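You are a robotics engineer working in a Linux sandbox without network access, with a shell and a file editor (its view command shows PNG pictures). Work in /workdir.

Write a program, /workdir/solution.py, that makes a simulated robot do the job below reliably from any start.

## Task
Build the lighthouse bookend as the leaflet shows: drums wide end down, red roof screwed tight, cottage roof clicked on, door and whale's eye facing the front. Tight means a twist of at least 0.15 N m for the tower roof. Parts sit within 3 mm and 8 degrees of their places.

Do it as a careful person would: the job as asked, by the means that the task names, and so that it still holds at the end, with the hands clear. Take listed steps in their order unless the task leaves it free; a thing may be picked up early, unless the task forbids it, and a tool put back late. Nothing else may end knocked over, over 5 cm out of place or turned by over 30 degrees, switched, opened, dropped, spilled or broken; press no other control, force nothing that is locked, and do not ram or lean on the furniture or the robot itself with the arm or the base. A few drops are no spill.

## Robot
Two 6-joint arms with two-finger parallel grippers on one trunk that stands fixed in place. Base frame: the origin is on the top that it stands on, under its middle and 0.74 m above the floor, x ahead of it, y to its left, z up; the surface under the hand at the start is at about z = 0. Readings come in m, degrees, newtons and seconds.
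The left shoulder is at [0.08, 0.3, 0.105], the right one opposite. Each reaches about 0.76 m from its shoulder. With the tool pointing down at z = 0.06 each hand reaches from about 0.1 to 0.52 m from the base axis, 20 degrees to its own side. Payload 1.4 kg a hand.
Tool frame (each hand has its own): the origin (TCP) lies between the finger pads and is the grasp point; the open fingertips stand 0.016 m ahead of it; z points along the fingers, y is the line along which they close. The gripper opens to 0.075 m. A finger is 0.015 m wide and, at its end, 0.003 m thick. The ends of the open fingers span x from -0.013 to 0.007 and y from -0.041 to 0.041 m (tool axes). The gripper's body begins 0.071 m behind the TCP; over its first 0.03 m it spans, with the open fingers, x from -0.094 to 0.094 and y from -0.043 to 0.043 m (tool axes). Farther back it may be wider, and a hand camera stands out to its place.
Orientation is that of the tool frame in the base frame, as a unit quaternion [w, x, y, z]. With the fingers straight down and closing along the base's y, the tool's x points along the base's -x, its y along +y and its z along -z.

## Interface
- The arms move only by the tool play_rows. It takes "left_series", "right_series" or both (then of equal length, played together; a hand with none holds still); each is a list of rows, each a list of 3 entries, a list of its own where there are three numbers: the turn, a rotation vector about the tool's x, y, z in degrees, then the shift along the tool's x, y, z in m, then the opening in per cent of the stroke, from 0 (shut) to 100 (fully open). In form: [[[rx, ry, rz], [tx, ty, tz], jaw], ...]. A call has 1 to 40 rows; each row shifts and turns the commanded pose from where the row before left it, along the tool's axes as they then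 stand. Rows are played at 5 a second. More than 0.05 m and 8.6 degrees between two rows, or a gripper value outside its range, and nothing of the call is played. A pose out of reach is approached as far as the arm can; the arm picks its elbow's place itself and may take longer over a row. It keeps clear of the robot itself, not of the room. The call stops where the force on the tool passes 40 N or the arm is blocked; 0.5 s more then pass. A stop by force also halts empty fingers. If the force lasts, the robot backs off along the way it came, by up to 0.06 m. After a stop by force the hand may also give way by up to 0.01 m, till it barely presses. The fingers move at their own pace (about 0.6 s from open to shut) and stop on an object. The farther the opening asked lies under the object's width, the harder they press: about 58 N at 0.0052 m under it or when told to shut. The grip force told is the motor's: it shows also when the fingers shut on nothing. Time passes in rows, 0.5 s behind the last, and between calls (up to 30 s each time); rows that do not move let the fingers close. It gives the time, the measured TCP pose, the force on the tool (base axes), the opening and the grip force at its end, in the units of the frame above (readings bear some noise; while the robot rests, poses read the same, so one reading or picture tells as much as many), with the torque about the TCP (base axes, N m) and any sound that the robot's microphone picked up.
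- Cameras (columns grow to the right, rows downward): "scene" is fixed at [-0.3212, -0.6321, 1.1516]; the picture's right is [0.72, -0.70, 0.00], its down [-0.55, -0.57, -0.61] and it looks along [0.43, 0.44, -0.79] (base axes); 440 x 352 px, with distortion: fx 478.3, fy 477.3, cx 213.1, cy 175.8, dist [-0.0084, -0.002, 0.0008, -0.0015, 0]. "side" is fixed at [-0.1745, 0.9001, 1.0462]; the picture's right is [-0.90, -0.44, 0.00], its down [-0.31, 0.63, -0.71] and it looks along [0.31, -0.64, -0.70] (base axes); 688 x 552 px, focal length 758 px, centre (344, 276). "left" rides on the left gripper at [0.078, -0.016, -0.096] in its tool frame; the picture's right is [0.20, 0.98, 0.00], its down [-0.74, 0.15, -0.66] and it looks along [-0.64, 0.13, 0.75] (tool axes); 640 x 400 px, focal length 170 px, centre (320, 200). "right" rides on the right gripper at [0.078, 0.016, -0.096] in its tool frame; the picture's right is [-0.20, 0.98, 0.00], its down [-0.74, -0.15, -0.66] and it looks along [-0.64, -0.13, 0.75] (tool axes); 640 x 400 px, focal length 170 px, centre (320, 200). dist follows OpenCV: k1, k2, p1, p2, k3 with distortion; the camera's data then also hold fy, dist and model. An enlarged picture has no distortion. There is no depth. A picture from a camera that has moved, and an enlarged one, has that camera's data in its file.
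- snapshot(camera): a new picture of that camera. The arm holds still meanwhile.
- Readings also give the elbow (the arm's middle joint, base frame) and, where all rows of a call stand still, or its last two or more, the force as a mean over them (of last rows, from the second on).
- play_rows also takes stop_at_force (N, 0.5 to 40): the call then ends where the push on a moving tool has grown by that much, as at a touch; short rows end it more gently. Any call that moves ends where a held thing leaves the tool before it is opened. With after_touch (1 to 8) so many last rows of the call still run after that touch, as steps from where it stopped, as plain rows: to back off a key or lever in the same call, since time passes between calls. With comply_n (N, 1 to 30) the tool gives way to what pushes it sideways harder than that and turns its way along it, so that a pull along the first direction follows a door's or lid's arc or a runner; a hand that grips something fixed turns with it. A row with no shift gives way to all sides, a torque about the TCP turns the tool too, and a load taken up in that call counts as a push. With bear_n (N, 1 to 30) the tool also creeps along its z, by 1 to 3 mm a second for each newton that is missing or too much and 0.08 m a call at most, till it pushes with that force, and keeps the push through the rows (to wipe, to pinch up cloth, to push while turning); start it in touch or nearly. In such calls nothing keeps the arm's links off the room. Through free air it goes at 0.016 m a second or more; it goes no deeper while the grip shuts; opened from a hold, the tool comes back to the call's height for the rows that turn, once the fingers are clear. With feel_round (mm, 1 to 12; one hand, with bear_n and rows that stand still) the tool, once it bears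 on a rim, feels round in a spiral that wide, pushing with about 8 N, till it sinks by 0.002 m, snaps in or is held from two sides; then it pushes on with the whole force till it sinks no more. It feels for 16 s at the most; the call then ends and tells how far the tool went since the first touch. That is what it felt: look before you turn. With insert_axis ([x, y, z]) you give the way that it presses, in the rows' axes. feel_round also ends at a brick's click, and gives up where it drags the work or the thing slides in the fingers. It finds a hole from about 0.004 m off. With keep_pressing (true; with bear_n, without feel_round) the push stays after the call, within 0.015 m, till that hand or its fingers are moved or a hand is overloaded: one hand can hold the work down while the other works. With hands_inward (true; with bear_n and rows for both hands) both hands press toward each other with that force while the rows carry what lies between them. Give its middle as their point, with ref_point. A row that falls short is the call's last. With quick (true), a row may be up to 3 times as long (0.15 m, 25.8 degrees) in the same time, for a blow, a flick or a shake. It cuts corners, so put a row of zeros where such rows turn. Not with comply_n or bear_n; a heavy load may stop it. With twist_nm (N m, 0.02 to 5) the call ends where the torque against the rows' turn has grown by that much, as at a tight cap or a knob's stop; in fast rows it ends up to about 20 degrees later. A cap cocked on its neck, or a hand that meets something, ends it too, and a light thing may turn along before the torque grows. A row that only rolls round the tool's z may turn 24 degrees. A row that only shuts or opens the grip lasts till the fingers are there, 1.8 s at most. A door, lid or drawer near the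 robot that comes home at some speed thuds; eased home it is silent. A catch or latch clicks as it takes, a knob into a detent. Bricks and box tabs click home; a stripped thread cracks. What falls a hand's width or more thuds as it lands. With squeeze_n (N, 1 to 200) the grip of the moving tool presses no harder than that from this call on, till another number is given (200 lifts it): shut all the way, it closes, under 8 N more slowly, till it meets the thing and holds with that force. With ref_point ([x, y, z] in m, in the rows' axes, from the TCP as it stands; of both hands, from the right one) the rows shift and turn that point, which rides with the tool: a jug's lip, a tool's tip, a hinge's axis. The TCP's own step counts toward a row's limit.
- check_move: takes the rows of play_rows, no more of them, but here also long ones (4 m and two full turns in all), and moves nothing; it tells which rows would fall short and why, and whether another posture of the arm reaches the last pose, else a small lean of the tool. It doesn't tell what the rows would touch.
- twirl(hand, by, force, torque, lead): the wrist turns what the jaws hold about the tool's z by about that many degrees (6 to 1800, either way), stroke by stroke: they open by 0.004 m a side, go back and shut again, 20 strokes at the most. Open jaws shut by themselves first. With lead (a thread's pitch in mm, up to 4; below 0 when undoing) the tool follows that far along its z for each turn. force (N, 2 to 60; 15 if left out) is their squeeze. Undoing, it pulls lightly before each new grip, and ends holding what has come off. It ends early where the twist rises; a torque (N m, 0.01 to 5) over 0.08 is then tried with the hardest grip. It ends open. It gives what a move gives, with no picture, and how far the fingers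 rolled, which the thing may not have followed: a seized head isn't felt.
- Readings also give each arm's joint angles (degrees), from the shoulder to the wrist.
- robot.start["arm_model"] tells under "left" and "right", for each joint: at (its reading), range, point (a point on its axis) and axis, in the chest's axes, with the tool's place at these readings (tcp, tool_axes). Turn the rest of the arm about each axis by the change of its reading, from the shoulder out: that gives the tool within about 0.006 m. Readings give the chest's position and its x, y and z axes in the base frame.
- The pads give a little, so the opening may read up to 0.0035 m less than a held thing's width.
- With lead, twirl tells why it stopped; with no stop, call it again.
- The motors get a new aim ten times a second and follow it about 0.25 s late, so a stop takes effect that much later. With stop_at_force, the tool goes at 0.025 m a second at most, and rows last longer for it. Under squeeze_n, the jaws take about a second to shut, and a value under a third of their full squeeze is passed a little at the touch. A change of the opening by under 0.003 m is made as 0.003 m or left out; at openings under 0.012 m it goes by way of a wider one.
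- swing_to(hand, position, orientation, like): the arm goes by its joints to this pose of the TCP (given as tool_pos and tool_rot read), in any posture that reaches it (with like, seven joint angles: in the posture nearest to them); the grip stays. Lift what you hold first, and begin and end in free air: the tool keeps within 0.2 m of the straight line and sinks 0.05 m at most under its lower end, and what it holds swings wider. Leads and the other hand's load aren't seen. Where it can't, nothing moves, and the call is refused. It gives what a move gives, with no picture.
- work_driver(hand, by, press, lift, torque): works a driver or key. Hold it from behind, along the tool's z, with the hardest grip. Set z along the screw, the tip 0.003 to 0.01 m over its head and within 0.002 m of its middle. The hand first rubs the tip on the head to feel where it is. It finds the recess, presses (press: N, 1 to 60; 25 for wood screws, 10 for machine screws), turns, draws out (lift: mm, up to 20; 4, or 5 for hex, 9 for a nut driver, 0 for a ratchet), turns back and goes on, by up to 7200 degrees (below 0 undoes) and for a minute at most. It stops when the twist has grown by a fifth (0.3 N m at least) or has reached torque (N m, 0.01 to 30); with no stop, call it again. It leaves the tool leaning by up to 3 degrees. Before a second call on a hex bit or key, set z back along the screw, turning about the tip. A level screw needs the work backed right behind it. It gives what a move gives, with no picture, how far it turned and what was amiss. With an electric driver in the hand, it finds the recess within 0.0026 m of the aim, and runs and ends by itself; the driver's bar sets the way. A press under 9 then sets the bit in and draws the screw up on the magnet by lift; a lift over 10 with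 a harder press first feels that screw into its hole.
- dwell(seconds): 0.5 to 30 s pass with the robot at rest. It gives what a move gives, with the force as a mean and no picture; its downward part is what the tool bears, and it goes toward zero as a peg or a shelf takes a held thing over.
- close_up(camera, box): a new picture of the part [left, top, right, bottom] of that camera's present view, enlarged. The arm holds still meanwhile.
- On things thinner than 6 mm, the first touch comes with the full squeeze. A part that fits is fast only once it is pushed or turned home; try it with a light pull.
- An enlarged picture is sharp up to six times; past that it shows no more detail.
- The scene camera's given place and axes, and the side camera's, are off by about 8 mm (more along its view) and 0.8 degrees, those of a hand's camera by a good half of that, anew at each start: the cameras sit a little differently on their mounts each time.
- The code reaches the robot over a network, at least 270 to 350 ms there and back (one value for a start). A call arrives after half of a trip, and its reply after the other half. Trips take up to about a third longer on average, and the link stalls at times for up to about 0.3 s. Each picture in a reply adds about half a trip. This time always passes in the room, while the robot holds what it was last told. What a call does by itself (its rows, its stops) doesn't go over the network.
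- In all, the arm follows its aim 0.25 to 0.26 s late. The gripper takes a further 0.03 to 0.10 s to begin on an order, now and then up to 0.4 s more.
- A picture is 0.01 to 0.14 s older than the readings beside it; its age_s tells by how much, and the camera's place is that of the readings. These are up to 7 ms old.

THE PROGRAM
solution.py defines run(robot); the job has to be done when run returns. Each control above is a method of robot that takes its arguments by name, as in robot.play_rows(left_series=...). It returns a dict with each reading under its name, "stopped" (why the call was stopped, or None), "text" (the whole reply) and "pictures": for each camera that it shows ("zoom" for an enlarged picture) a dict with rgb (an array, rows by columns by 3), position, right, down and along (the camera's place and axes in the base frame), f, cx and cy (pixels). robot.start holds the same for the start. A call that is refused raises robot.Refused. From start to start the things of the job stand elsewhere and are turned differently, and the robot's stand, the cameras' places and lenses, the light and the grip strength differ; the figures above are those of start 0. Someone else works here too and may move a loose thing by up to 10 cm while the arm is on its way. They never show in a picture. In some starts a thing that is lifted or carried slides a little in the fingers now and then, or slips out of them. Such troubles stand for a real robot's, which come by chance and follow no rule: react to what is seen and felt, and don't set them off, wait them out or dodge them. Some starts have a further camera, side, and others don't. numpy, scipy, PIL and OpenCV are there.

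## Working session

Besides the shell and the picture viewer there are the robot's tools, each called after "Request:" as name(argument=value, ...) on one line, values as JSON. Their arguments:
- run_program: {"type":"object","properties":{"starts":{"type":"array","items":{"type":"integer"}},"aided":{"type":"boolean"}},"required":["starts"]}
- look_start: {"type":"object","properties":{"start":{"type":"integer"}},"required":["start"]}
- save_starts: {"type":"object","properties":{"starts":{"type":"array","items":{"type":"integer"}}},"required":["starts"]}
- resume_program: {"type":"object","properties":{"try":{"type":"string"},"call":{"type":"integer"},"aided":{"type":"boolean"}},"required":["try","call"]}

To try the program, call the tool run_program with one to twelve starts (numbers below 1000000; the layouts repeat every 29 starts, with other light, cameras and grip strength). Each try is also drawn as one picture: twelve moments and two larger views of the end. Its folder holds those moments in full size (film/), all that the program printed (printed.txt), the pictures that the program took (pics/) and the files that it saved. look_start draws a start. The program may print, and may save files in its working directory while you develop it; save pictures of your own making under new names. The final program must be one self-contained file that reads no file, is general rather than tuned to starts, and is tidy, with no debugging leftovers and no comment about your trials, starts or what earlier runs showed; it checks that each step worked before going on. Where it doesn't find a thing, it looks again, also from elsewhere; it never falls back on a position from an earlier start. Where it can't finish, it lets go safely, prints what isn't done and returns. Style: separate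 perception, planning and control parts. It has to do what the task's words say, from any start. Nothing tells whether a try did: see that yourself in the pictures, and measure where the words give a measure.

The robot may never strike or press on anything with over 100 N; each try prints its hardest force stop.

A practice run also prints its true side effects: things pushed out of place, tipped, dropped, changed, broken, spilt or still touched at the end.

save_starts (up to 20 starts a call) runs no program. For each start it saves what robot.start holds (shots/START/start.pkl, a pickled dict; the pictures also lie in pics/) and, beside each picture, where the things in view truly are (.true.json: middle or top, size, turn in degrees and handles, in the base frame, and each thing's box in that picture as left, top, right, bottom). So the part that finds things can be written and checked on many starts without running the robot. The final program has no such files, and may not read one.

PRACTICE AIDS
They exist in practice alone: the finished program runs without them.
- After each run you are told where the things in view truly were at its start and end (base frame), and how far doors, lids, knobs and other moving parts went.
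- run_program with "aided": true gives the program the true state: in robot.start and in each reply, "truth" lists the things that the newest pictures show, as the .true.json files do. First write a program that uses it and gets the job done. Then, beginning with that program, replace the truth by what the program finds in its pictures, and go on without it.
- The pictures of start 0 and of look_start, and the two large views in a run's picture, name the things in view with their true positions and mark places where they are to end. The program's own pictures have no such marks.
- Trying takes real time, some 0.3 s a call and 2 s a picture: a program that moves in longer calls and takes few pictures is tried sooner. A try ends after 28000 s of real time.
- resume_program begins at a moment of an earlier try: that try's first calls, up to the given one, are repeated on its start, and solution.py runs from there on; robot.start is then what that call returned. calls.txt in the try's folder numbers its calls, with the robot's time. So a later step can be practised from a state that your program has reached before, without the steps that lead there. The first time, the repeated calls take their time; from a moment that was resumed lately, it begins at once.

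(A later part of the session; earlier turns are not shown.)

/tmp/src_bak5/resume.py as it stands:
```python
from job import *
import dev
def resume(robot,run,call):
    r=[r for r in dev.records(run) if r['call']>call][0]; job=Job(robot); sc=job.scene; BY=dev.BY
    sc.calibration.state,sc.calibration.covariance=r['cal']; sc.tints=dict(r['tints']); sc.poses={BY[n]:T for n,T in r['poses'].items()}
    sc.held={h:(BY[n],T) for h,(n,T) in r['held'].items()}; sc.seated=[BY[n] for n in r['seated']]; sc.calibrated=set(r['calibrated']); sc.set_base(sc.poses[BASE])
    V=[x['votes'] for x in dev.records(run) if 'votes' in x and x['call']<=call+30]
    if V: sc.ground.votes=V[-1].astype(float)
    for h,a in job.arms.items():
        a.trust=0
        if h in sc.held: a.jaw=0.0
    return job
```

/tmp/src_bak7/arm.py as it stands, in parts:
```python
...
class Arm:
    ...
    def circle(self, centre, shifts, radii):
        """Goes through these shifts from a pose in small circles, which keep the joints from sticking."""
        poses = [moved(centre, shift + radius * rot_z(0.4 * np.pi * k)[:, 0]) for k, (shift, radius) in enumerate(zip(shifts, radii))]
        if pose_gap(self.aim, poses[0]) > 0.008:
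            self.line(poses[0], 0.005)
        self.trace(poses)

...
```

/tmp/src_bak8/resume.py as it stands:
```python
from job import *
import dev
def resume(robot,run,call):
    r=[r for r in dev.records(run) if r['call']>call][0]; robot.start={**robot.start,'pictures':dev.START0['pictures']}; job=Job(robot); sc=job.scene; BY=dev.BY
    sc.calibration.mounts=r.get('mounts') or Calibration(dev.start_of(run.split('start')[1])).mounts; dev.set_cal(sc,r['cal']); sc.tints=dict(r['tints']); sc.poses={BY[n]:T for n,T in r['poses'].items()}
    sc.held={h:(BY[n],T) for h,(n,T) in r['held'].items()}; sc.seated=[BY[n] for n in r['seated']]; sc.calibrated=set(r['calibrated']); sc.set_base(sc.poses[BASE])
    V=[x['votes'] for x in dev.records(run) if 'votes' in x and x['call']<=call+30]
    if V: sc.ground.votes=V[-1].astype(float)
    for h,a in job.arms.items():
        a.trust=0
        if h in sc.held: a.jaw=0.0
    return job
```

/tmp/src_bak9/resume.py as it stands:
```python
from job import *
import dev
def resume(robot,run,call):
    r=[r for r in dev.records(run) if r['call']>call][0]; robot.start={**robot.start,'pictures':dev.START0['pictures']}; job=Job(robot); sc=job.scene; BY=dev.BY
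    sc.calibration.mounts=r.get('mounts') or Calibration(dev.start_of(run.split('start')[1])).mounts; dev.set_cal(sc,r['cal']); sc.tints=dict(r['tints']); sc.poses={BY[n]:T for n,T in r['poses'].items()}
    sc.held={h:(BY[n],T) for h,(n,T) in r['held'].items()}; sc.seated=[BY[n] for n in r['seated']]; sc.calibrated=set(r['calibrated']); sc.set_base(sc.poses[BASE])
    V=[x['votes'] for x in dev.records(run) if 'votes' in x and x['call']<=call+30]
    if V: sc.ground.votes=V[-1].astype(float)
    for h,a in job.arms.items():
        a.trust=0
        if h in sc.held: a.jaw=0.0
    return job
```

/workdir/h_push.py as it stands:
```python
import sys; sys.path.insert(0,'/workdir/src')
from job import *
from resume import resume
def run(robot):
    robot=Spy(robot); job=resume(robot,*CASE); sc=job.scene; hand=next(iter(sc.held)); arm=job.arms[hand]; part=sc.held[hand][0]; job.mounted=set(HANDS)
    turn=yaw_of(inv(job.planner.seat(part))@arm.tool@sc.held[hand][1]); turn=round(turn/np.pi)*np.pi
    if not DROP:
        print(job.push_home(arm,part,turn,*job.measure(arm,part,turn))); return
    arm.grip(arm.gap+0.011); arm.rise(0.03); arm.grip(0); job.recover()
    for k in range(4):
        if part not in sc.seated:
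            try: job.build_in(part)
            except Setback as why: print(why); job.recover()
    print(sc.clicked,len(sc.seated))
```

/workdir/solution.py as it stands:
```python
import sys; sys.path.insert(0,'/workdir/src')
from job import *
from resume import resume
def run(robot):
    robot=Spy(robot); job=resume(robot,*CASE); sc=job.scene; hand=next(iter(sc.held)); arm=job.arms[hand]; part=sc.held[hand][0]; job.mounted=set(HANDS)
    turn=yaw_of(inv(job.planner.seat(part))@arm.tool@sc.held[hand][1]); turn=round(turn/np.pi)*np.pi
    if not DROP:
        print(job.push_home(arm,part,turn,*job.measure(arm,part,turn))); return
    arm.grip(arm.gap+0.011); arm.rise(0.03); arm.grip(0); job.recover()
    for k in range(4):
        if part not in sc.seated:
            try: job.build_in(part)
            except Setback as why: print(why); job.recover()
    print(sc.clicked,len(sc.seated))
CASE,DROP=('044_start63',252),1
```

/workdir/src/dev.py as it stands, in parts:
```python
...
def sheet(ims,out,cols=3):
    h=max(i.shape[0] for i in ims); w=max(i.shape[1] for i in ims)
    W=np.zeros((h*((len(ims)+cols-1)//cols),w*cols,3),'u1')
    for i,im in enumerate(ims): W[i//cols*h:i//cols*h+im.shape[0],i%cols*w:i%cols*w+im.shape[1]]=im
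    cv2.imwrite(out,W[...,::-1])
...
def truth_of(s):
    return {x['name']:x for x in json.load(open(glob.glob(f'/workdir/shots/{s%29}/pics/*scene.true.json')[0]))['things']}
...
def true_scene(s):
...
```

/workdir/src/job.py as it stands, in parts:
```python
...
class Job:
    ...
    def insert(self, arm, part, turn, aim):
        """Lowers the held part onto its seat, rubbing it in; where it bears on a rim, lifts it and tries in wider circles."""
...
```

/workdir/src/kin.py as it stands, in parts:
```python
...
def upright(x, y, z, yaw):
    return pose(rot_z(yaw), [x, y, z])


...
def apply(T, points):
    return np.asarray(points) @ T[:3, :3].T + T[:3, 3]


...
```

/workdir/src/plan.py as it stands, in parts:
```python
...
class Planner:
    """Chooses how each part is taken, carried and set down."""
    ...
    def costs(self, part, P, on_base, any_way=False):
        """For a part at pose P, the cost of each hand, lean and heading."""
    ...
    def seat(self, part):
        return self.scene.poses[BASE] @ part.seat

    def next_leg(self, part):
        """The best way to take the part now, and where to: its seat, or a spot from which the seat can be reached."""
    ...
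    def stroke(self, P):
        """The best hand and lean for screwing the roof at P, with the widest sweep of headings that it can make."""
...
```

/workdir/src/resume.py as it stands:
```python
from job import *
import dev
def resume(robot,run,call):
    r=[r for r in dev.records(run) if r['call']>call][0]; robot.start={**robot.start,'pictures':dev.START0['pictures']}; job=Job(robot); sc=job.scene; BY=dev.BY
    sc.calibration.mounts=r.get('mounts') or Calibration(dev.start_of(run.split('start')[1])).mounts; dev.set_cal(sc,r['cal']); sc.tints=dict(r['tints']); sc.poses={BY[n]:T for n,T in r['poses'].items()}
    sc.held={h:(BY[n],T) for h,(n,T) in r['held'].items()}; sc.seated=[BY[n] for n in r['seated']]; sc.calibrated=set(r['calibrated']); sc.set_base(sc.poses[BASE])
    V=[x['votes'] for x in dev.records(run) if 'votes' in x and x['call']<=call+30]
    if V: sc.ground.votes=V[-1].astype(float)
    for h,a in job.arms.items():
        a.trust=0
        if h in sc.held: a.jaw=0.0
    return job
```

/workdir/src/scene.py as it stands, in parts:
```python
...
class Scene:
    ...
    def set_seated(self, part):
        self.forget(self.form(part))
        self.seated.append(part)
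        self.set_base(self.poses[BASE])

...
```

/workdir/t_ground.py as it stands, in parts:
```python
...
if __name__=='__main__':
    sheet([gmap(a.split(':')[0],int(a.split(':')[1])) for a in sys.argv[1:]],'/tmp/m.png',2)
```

```bash
cd /workdir && W=120 ./lg 046_start63; cp h_push.py solution.py; echo "CASE,DROP=('044_start63',252),1" >> solution.py
```

```text
 2 0.0 near cottage roof 0.93 1.00 [-0.1 0.2 -0.1 deg | -0.0 -0.2 -0.4 mm]
 2 0.0 aim 0.93 [0.7 -0.8 -0.4 deg | 0.1 0.9 0.7 mm] entry 6 T [0.315, 0.036, 0.062] 10.0
 4 368.1 pressed 22 [-0.1 3.4 19.4]
 7 369.5 near cottage roof 0.98 0.99 [2.3 -1.3 0.8 deg | 0.5 1.2 1.6 mm]
 7 369.5 aim 0.84 [0.2 -2.0 0.7 deg | -0.0 -0.7 2.6 mm] entry 6 T [0.315, 0.036, 0.063] 10.0
 9 376.5 HEARD snap
 9 376.5 pressed 28 [ 0.1 2.6 24.1]
 12 377.8 near cottage roof 0.98 0.99 [2.6 -0.5 -0.5 deg | 0.1 0.6 0.8 mm]
 12 377.8 aim 0.88 [-0.3 -0.4 -0.9 deg | -0.4 -0.2 1.0 mm] entry 6 T [0.315, 0.036, 0.061] 9.0
```

Request:
resume_program(try="044_start63", call=252, aided=true)

```text
start 63: the program ran to its end; ended at 477 s after 96 calls; force stops 0; side effects: none; picture: runs/047_start63/film.png
truly, at the start (base frame, m): bookend base middle [0.255, 0.0, 0.083], turned 10.0 degrees; rock disc middle [0.289, -0.136, 0.007], turned 12.0 degrees; large red drum middle [0.338, 0.345, 0.018], turned -86.0 degrees; large white drum middle [0.344, 0.26, 0.018], turned -86.0 degrees; small red drum middle [0.359, 0.185, 0.016], turned -68.0 degrees; small white drum middle [0.248, 0.338, 0.016], turned -86.0 degrees; gallery disc middle [0.617, 0.184, 0.006], turned -170.0 degrees; lantern drum middle [0.437, 0.223, 0.016], turned -86.0 degrees; toy cottage middle [0.204, -0.254, 0.023], turned -22.0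 degrees; toy whale middle [0.206, -0.384, 0.027], turned -89.0 degrees; tower roof middle [0.431, 0.309, 0.022], turned -86.0 degrees; cottage roof middle [0.318, -0.239, 0.017], turned -134.0 degrees; tower tray middle [0.344, 0.26, 0.006], turned -86.0 degrees; island tray middle [0.285, -0.325, 0.01], turned -89.0 degrees; lighthouse bookend leaflet middle [0.624, -0.097, 0.133], turned -89.0 degrees
truly, at the end (base frame, m): bookend base middle [0.254, 0.0, 0.083], turned 10.0 degrees; rock disc middle [0.289, -0.136, 0.007], turned 12.0 degrees; large red drum middle [0.338, 0.345, 0.018], turned -86.0 degrees; large white drum middle [0.344, 0.26, 0.018], turned -86.0 degrees; small red drum middle [0.359, 0.185, 0.016], turned -68.0 degrees; small white drum middle [0.248, 0.338, 0.016], turned -86.0 degrees; gallery disc middle [0.617, 0.184, 0.006], turned -170.0 degrees; lantern drum middle [0.437, 0.223, 0.016], turned -86.0 degrees; toy cottage middle [0.315, 0.036, 0.041], turned 10.0 degrees; toy whale middle [0.303, -0.031, 0.031], turned 10.0 degrees; tower roof middle [0.431, 0.309, 0.022], turned -86.0 degrees; cottage roof middle [0.315, 0.036, 0.061], turned 10.0 degrees; tower tray middle [0.344, 0.26, 0.006], turned -86.0 degrees; island tray middle [0.285, -0.325, 0.01], turned -89.0 degrees; lighthouse bookend leaflet middle [0.624, -0.097, 0.133], turned -89.0 degrees
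True 3
```

```bash
cd /workdir && W=120 ./lg 047_start63 | grep -v "near\|aim"
```

```text
 3 365.7 LOST cottage roof 0.00 true [0.315, 0.036, 0.062] 10.0
 4 367.2 HUNT cottage roof [0.32 0.04 0. ]
 10 379.0 survey left True 0.82 [ 0.32 0.08 -0.11 -2.69 -1.19 1.19] [-11.11 0.05 1.3 ]
 13 379.0 forms cottage roof 0.67 [0.36 0.38 0.27]
 16 379.0 forms cottage roof 0.63 [0.36 0.37 0.28]
 19 379.0 forms cottage roof 0.71 [0.34 0.37 0.26]
 35 379.0 SEAT cottage roof 0.82 0.95 [-0.0 -0.0 0.1 deg | 0.8 -0.4 0.7 mm] true [0.315, 0.036, 0.062] 10.0
 35 379.0 PICK cottage roof 0 left 10 18 0.95
 47 408.4 forms cottage roof 0.19 [0. 0. 0.39]
 47 408.4 look cottage roof 0 0.97 True [-0.4 0.3 -0.3 deg | -1.6 -1.8 1.7 mm] true [0.315, 0.036, 0.062] 10.0
 54 414.1 forms cottage roof 0.17 [0.15 0.57 0.19]
 54 414.1 look cottage roof 0 0.98 True [-0.6 0.4 -0.1 deg | 0.0 -0.5 -0.5 mm] true [0.315, 0.036, 0.062] 10.0
 59 424.5 at part 1.22 [0.0 0.3 0.1 deg | 0.4 -0.2 1.1 mm] [ 1.5 -1.7 0.8]
 60 426.3 gripped 49.50 30.40 [-0.3 0.1 0.2 deg | -0.1 -0.9 0.4 mm]
 63 428.7 PUT 0.89
 88 469.9 HEARD snap
 88 469.9 pressed 22 [ 0.1 -0.6 20. ]
 96 475.6 SEAT cottage roof 0.90 0.99 [-0.6 0.4 0.0 deg | -0.0 -0.9 -0.3 mm] true [0.315, 0.036, 0.061] 10.0
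```

```bash
cd /workdir; cat > /tmp/t6.py <<'E'
import sys; sys.path.insert(0,'src')
from dev import *
ims=[]
COL={'rock':(120,120,120),'red':(220,30,30),'white':(250,250,250),'gallery':(0,0,0),'lantern':(230,200,0),'toy cottage':(255,255,255),'whale':(0,0,140),'tower roof':(255,90,90),'cottage roof':(0,160,160),'tray':(120,170,120),'base':(60,110,200),'leaflet':(200,150,200)}
S=290
def px(p): return np.rint(np.c_[(0.85-p[:,1])*S,(0.72-p[:,0])*S]).astype(np.int32)
for s in range(29):
    TR=truth_of(s); im=np.full((int(.76*S),int(1.52*S),3),(225,210,160),'u1'); im[:2]=0; im[:,:2]=0
    for n,t in sorted(TR.items(),key=lambda x:'tray' not in x[0]):
        c=[v for k,v in COL.items() if k in n][-1]; T=upright(*t['centre'][:2],0,np.radians(t.get('yaw',0))); a,b=np.array(t['size'][:2])/2
        if any(k in n for k in('disc','drum','tower roof')): cv2.circle(im,tuple(px(T[None,:2,3])[0]),int(a*S),c,-1)
        else: cv2.fillConvexPoly(im,px(apply(T,[[a,b,0],[a,-b,0],[-a,-b,0],[-a,b,0]])),c)
        if 'base' in n:
            cv2.fillConvexPoly(im,px(apply(T,[[-.096,b,0],[-.096,-b,0],[-a,-b,0],[-a,b,0]])),(120,70,20))
    for r in ROOT.values(): cv2.circle(im,tuple(px(r[None])[0]),int(.05*S),(40,40,40),2)
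    cv2.circle(im,tuple(px(np.zeros((1,2)))[0]),int(.05*S),(40,40,40),2); cv2.putText(im,str(s),(5,22),0,.7,(0,0,0),2); ims.append(im)
sheet(ims,'/tmp/m.png',4)
E
python /tmp/t6.py
```

```text
(no output)
```

View /tmp/m.png

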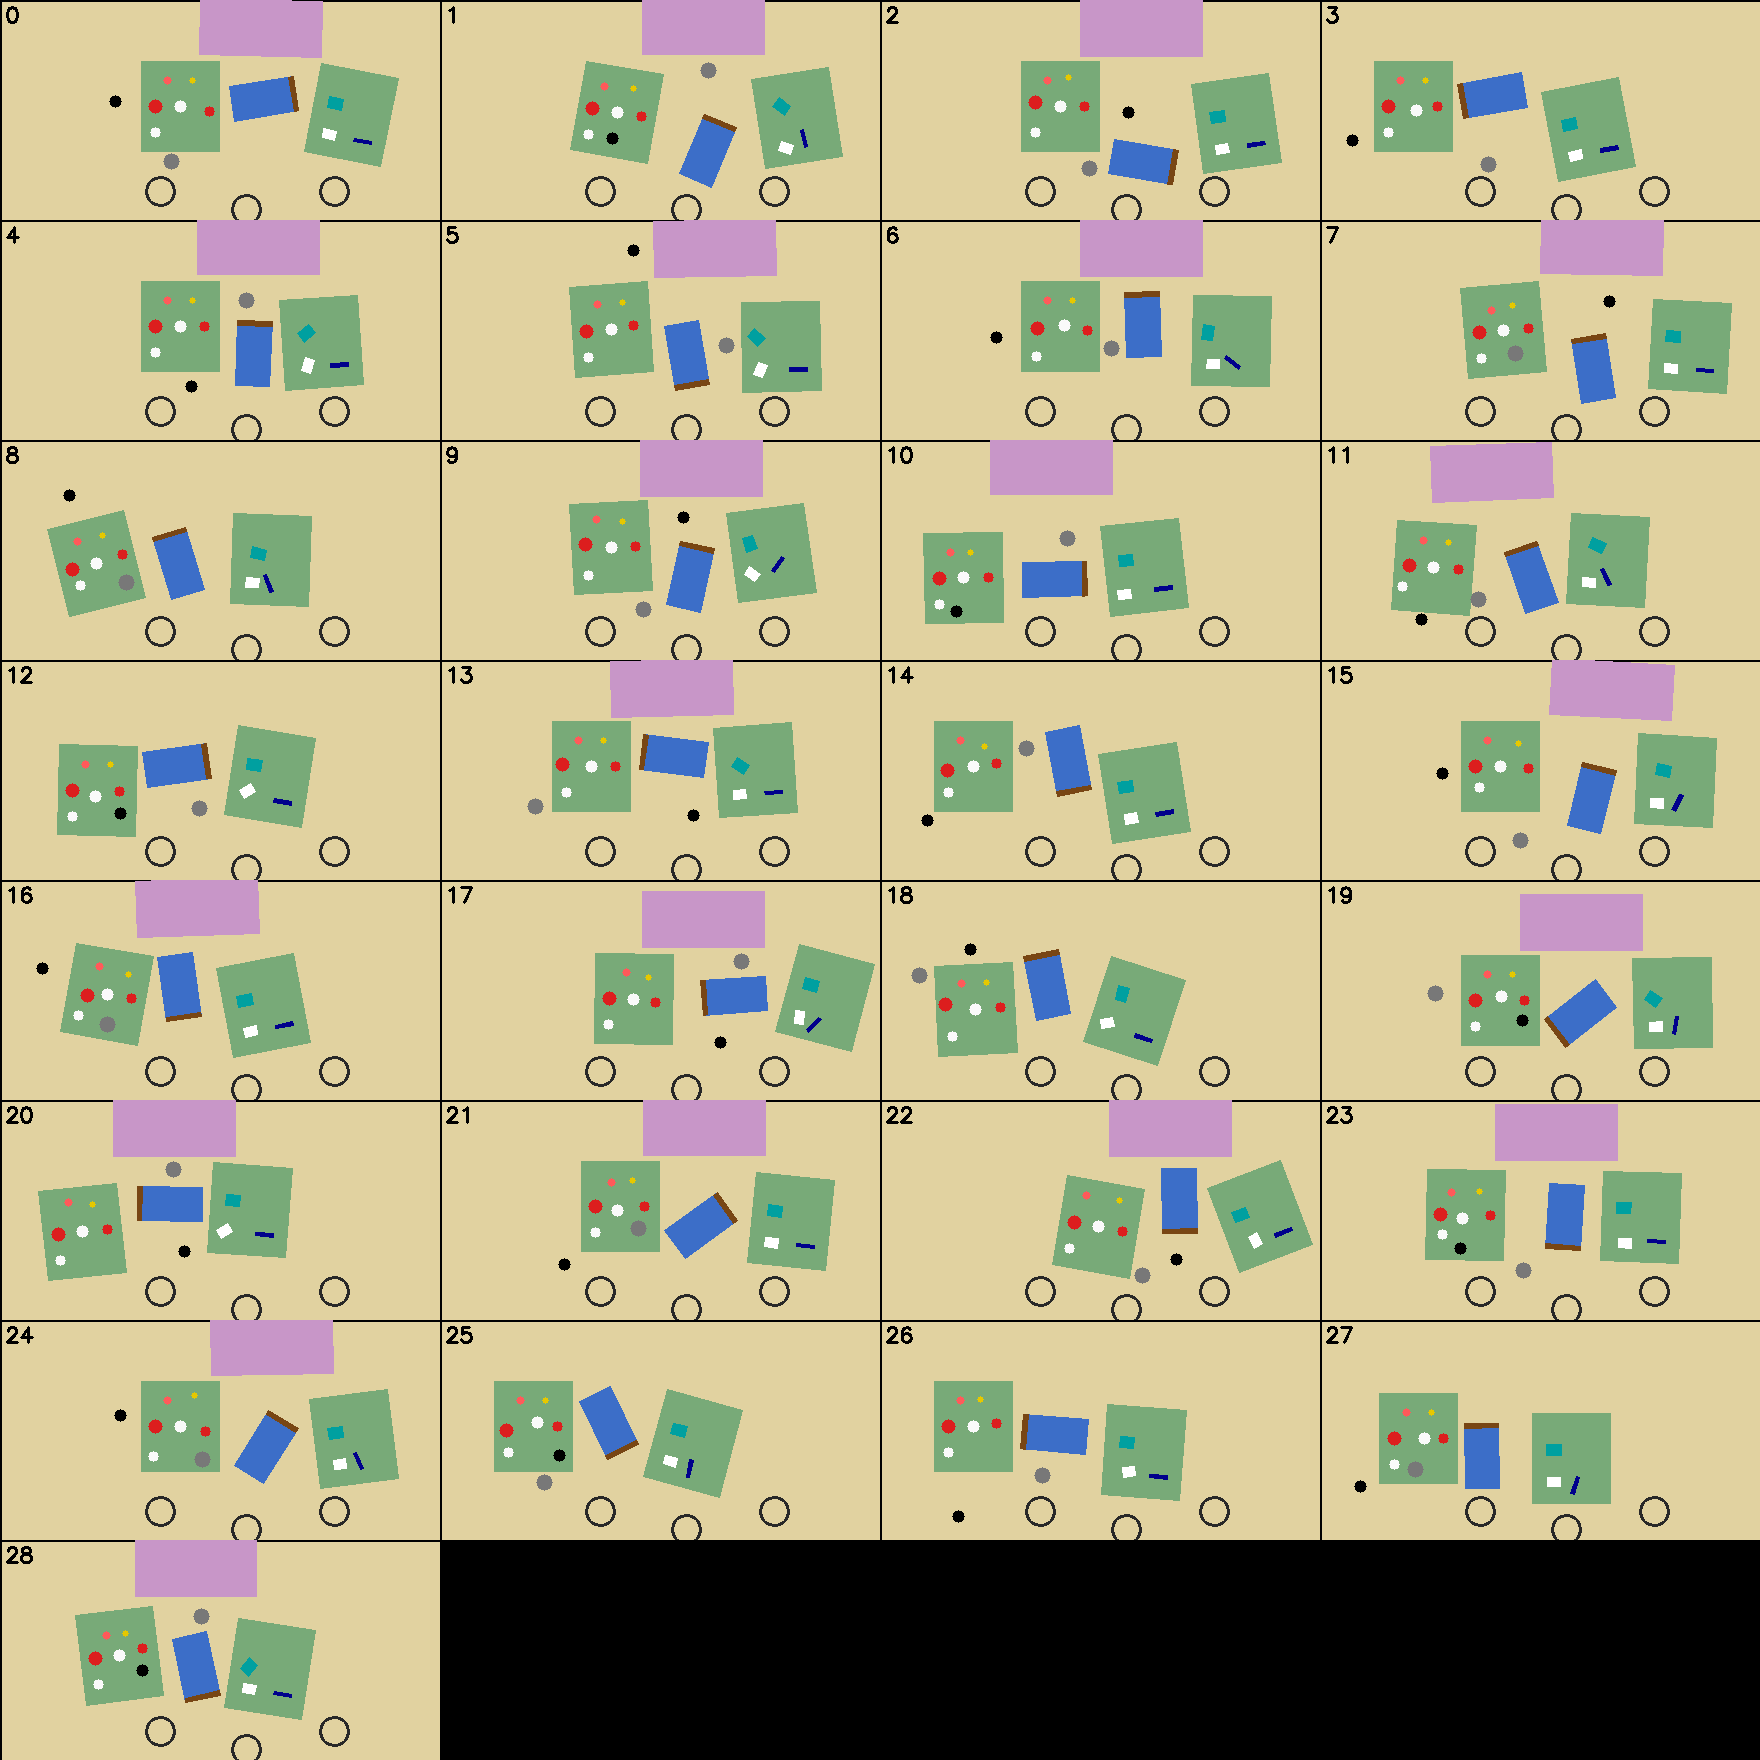

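```bash
cd /workdir && cat t_plan.py; cat > t_mc.py <<'E'
"""planner on made-up layouts"""
import sys; sys.path.insert(0,'src')
import os; os.environ['OMP_NUM_THREADS']='1'; os.environ['OPENBLAS_NUM_THREADS']='1'
from dev import *
import dev, copy as cp, multiprocessing as mp
def rect(t,g=0): return ((t['centre'][0],t['centre'][1]),(t['size'][0]+g,t['size'][1]+g),t.get('yaw',0))
def pts(t): return cv2.boxPoints(rect(t))
def dist(t,xy): return -cv2.pointPolygonTest(pts(t)*1000,(float(xy[0])*1000,float(xy[1])*1000),True)/1000
def hit(a,b,g=0.01): return cv2.intersectConvexConvex(cv2.boxPoints(rect(a,g))*1000,cv2.boxPoints(rect(b,g))*1000)[0]>0
real=dev.truth_of
def layout(k):
    rng=np.random.default_rng(k)
    while True:
        TR=cp.deepcopy(real(int(rng.integers(29)))); dy=rng.uniform(-.12,.12); dx=rng.uniform(-.015,.015)
        for t in TR.values(): t['centre'][1]+=dy; t['centre'][0]+=dx
        b=TR['bookend base']; b['centre'][0]=rng.uniform(.17,.4); b['yaw']=rng.choice([0,90,180,180,-90])+rng.normal()*(9 if rng.random()<.75 else 35)
        big=[t for n,t in TR.items() if 'tray' in n or 'leaflet' in n]
        if not -.2<b['centre'][1]<.31 or not .09<TR['tower tray']['centre'][1]<.58 or any(hit(b,t) for t in big): continue
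        if any(dist(t,r[:2])<.065 for t in big+[b] for r in [*ROOT.values(),np.zeros(3)]): continue
        if rng.random()<.35: TR['toy cottage']['yaw']=rng.uniform(-180,180)
        if TR['toy whale']['foot_top_z'][0]<.007: TR['toy whale']['yaw']=rng.uniform(-180,180)
        if hit(TR['toy whale'],TR['toy cottage'],.004): continue
        for n in ('rock disc','gallery disc'):
            t=TR[n]
            if t['foot_top_z'][0]>.003: continue
            while True:
                xy=np.array([rng.uniform(.04,.6),TR['tower tray']['centre'][1]+rng.uniform(-.42,.28)]); d=min(np.linalg.norm(xy-r[:2]) for r in ROOT.values())
                if .095<d<.57 and np.linalg.norm(xy)>.11 and (xy[0]>.09 or xy[1]>.45) and all(dist(o,xy)>t['size'][0]/2+.002 for m,o in TR.items() if m!=n): break
            t['centre'][:2]=xy
        return TR
def one(k):
    TR=layout(k); dev.truth_of=lambda s:TR; sc=true_scene(0); pl=Planner(sc); o=[]
    for p in PARTS:
        for go in range(3):
            leg=pl.next_leg(p)
            if leg is None:
                o.append('%s NONE take %.1f put %.1f'%(p.name,pl.costs(p,sc.poses[p],False).min(),pl.costs(p,pl.seat(p),True).min())); break
            if leg.cost>4.5 and go==0: o.append('%s %.1f (take %.1f put %.1f)'%(p.name,leg.cost,pl.costs(p,sc.poses[p],False).min(),pl.costs(p,pl.seat(p),True).min()))
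            if np.linalg.norm((leg.goal-pl.seat(p))[:3,3])<.03: break
            sc.poses[p]=leg.goal
        sc.set_seated(p)
    c=pl.stroke(pl.seat(TOWER_ROOF))[0]
    if c>3: o.append('SCREW %.1f'%c)
    b=TR['bookend base']; return '%d base %.2f %.2f %.0f: '%(k,*b['centre'][:2],b['yaw'])+'; '.join(o) if o else ''
if __name__=='__main__':
    with mp.Pool(2) as p:
        for l in p.imap(one,range(int(sys.argv[1]),int(sys.argv[2]))):
            if l: print(l,flush=True)
E
nohup python t_mc.py 0 200 > /tmp/mc.txt 2>&1 &
sleep 570; cat /tmp/mc.txt
```

```text
import sys; sys.path.insert(0,'src')
from dev import *
for s in ([int(a) for a in sys.argv[1:]] or range(29)):
    sc=true_scene(s); pl=Planner(sc); o=[]; t0=time.time()
    for p in PARTS:
        w=''
        for k in range(3):
            leg=pl.next_leg(p)
            if leg is None: w+='NONE'; break
            w+='%s%d(%.1f)'%(leg.grasp.hand[0].upper(),round(np.degrees(leg.grasp.lean)),leg.cost); sc.poses[p]=leg.goal
            if np.linalg.norm(leg.goal[:3,3]-pl.seat(p)[:3,3])<1e-3: break
            w+='>'
        sc.poses[p]=pl.seat(p); sc.seated.append(p); o.append(w)
    print(s,'%.0fs'%(time.time()-t0),' '.join(o),flush=True)
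0 base 0.17 -0.12 161: whale 4.8 (take 0.0 put 3.5)
6 base 0.26 0.20 169: whale 6.1 (take 0.0 put 4.6)
12 base 0.21 -0.06 105: gallery disc 6.3 (take 5.0 put 0.0)
17 base 0.25 -0.13 -107: whale 5.0 (take 0.0 put 3.0)
19 base 0.18 -0.06 186: whale 9.8 (take 2.6 put 4.7)
20 base 0.29 0.26 94: rock disc 5.3 (take 5.3 put 0.0)
23 base 0.20 -0.04 195: whale 5.8 (take 0.1 put 4.5)
25 base 0.20 0.22 87: cottage 5.3 (take 0.0 put 4.0); cottage roof 5.7 (take 0.0 put 4.2)
28 base 0.18 0.05 -87: whale 4.6 (take 0.1 put 3.1)
33 base 0.29 0.26 170: whale 5.7 (take 0.0 put 4.3)
41 base 0.36 0.02 -102: whale 4.8 (take 1.9 put 1.4)
47 base 0.19 0.00 167: whale 4.5 (take 0.0 put 4.4); cottage 6.0 (take 0.2 put 3.7); cottage roof 5.0 (take 0.0 put 3.7)
73 base 0.21 -0.01 179: whale 4.5 (take 0.2 put 3.0)
74 base 0.17 0.05 192: whale 6.5 (take 0.1 put 5.0); cottage 6.0 (take 0.0 put 4.7); cottage roof 4.7 (take 0.0 put 4.7)
97 base 0.40 0.24 169: rock disc NONE take inf put 0.0
99 base 0.25 -0.19 82: gallery disc 5.3 (take 3.8 put 0.1)
100 base 0.21 0.22 200: whale 5.6 (take 0.3 put 5.0)
107 base 0.34 0.25 166: gallery disc 5.5 (take 4.2 put 0.0)
110 base 0.33 0.28 177: whale 5.7 (take 0.1 put 4.2)
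119 base 0.20 0.30 -89: whale 4.6 (take 0.0 put 3.1)
121 base 0.30 -0.14 231: whale 4.9 (take 0.0 put 3.4)
123 base 0.21 -0.17 212: whale 4.6 (take 0.0 put 3.3)
125 base 0.21 0.04 -120: whale 4.8 (take 0.1 put 3.7)
128 base 0.26 0.26 194: whale 6.1 (take 0.0 put 4.7)
```

```bash
cd /workdir && ps aux | grep python | grep -v grep; tail -30 /tmp/mc.txt; ls; wc -l src/*.py
```

```text
0 base 0.17 -0.12 161: whale 4.8 (take 0.0 put 3.5)
6 base 0.26 0.20 169: whale 6.1 (take 0.0 put 4.6)
12 base 0.21 -0.06 105: gallery disc 6.3 (take 5.0 put 0.0)
17 base 0.25 -0.13 -107: whale 5.0 (take 0.0 put 3.0)
19 base 0.18 -0.06 186: whale 9.8 (take 2.6 put 4.7)
20 base 0.29 0.26 94: rock disc 5.3 (take 5.3 put 0.0)
23 base 0.20 -0.04 195: whale 5.8 (take 0.1 put 4.5)
25 base 0.20 0.22 87: cottage 5.3 (take 0.0 put 4.0); cottage roof 5.7 (take 0.0 put 4.2)
28 base 0.18 0.05 -87: whale 4.6 (take 0.1 put 3.1)
33 base 0.29 0.26 170: whale 5.7 (take 0.0 put 4.3)
41 base 0.36 0.02 -102: whale 4.8 (take 1.9 put 1.4)
47 base 0.19 0.00 167: whale 4.5 (take 0.0 put 4.4); cottage 6.0 (take 0.2 put 3.7); cottage roof 5.0 (take 0.0 put 3.7)
73 base 0.21 -0.01 179: whale 4.5 (take 0.2 put 3.0)
74 base 0.17 0.05 192: whale 6.5 (take 0.1 put 5.0); cottage 6.0 (take 0.0 put 4.7); cottage roof 4.7 (take 0.0 put 4.7)
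97 base 0.40 0.24 169: rock disc NONE take inf put 0.0
99 base 0.25 -0.19 82: gallery disc 5.3 (take 3.8 put 0.1)
100 base 0.21 0.22 200: whale 5.6 (take 0.3 put 5.0)
107 base 0.34 0.25 166: gallery disc 5.5 (take 4.2 put 0.0)
110 base 0.33 0.28 177: whale 5.7 (take 0.1 put 4.2)
119 base 0.20 0.30 -89: whale 4.6 (take 0.0 put 3.1)
121 base 0.30 -0.14 231: whale 4.9 (take 0.0 put 3.4)
123 base 0.21 -0.17 212: whale 4.6 (take 0.0 put 3.3)
125 base 0.21 0.04 -120: whale 4.8 (take 0.1 put 3.7)
128 base 0.26 0.26 194: whale 6.1 (take 0.0 put 4.7)
144 base 0.19 -0.12 182: whale 5.2 (take 0.0 put 4.4); gallery disc 5.6 (take 4.8 put 0.0)
build.py
cal_arm.py
cal_arm2.py
cal_base.py
cal_base2.py
cal_base3.py
cal_base4.py
cal_fing.py
cal_parts.py
cal_whale.py
ed.py
final.py
h_drop.py
h_ins.py
h_push.py
h_slip.py
label.py
lg
mk_cal.py
mk_held.py
mont.py
pics
runs
shots
sm
solution.py
src
st.py
start0
stub.py
t_b.py
t_b2.py
t_b3.py
t_cal.py
t_cal2.py
t_cal3.py
t_forms.py
t_ground.py
t_h2.py
t_held.py
t_mc.py
t_plan.py
t_sag.py
t_sag2.py
t_sag3.py
t_surv2.py
t_survey.py
t_whale.py
tmp
vw.py
   200 src/arm.py
    35 src/arm0.py
    85 src/calib.py
    96 src/dev.py
   547 src/job.py
   153 src/kin.py
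    39 src/log.py
   420 src/plan.py
    12 src/resume.py
   439 src/scene.py
   150 src/shapes.py
   104 src/solid.py
   300 src/vis.py
  2580 total
```

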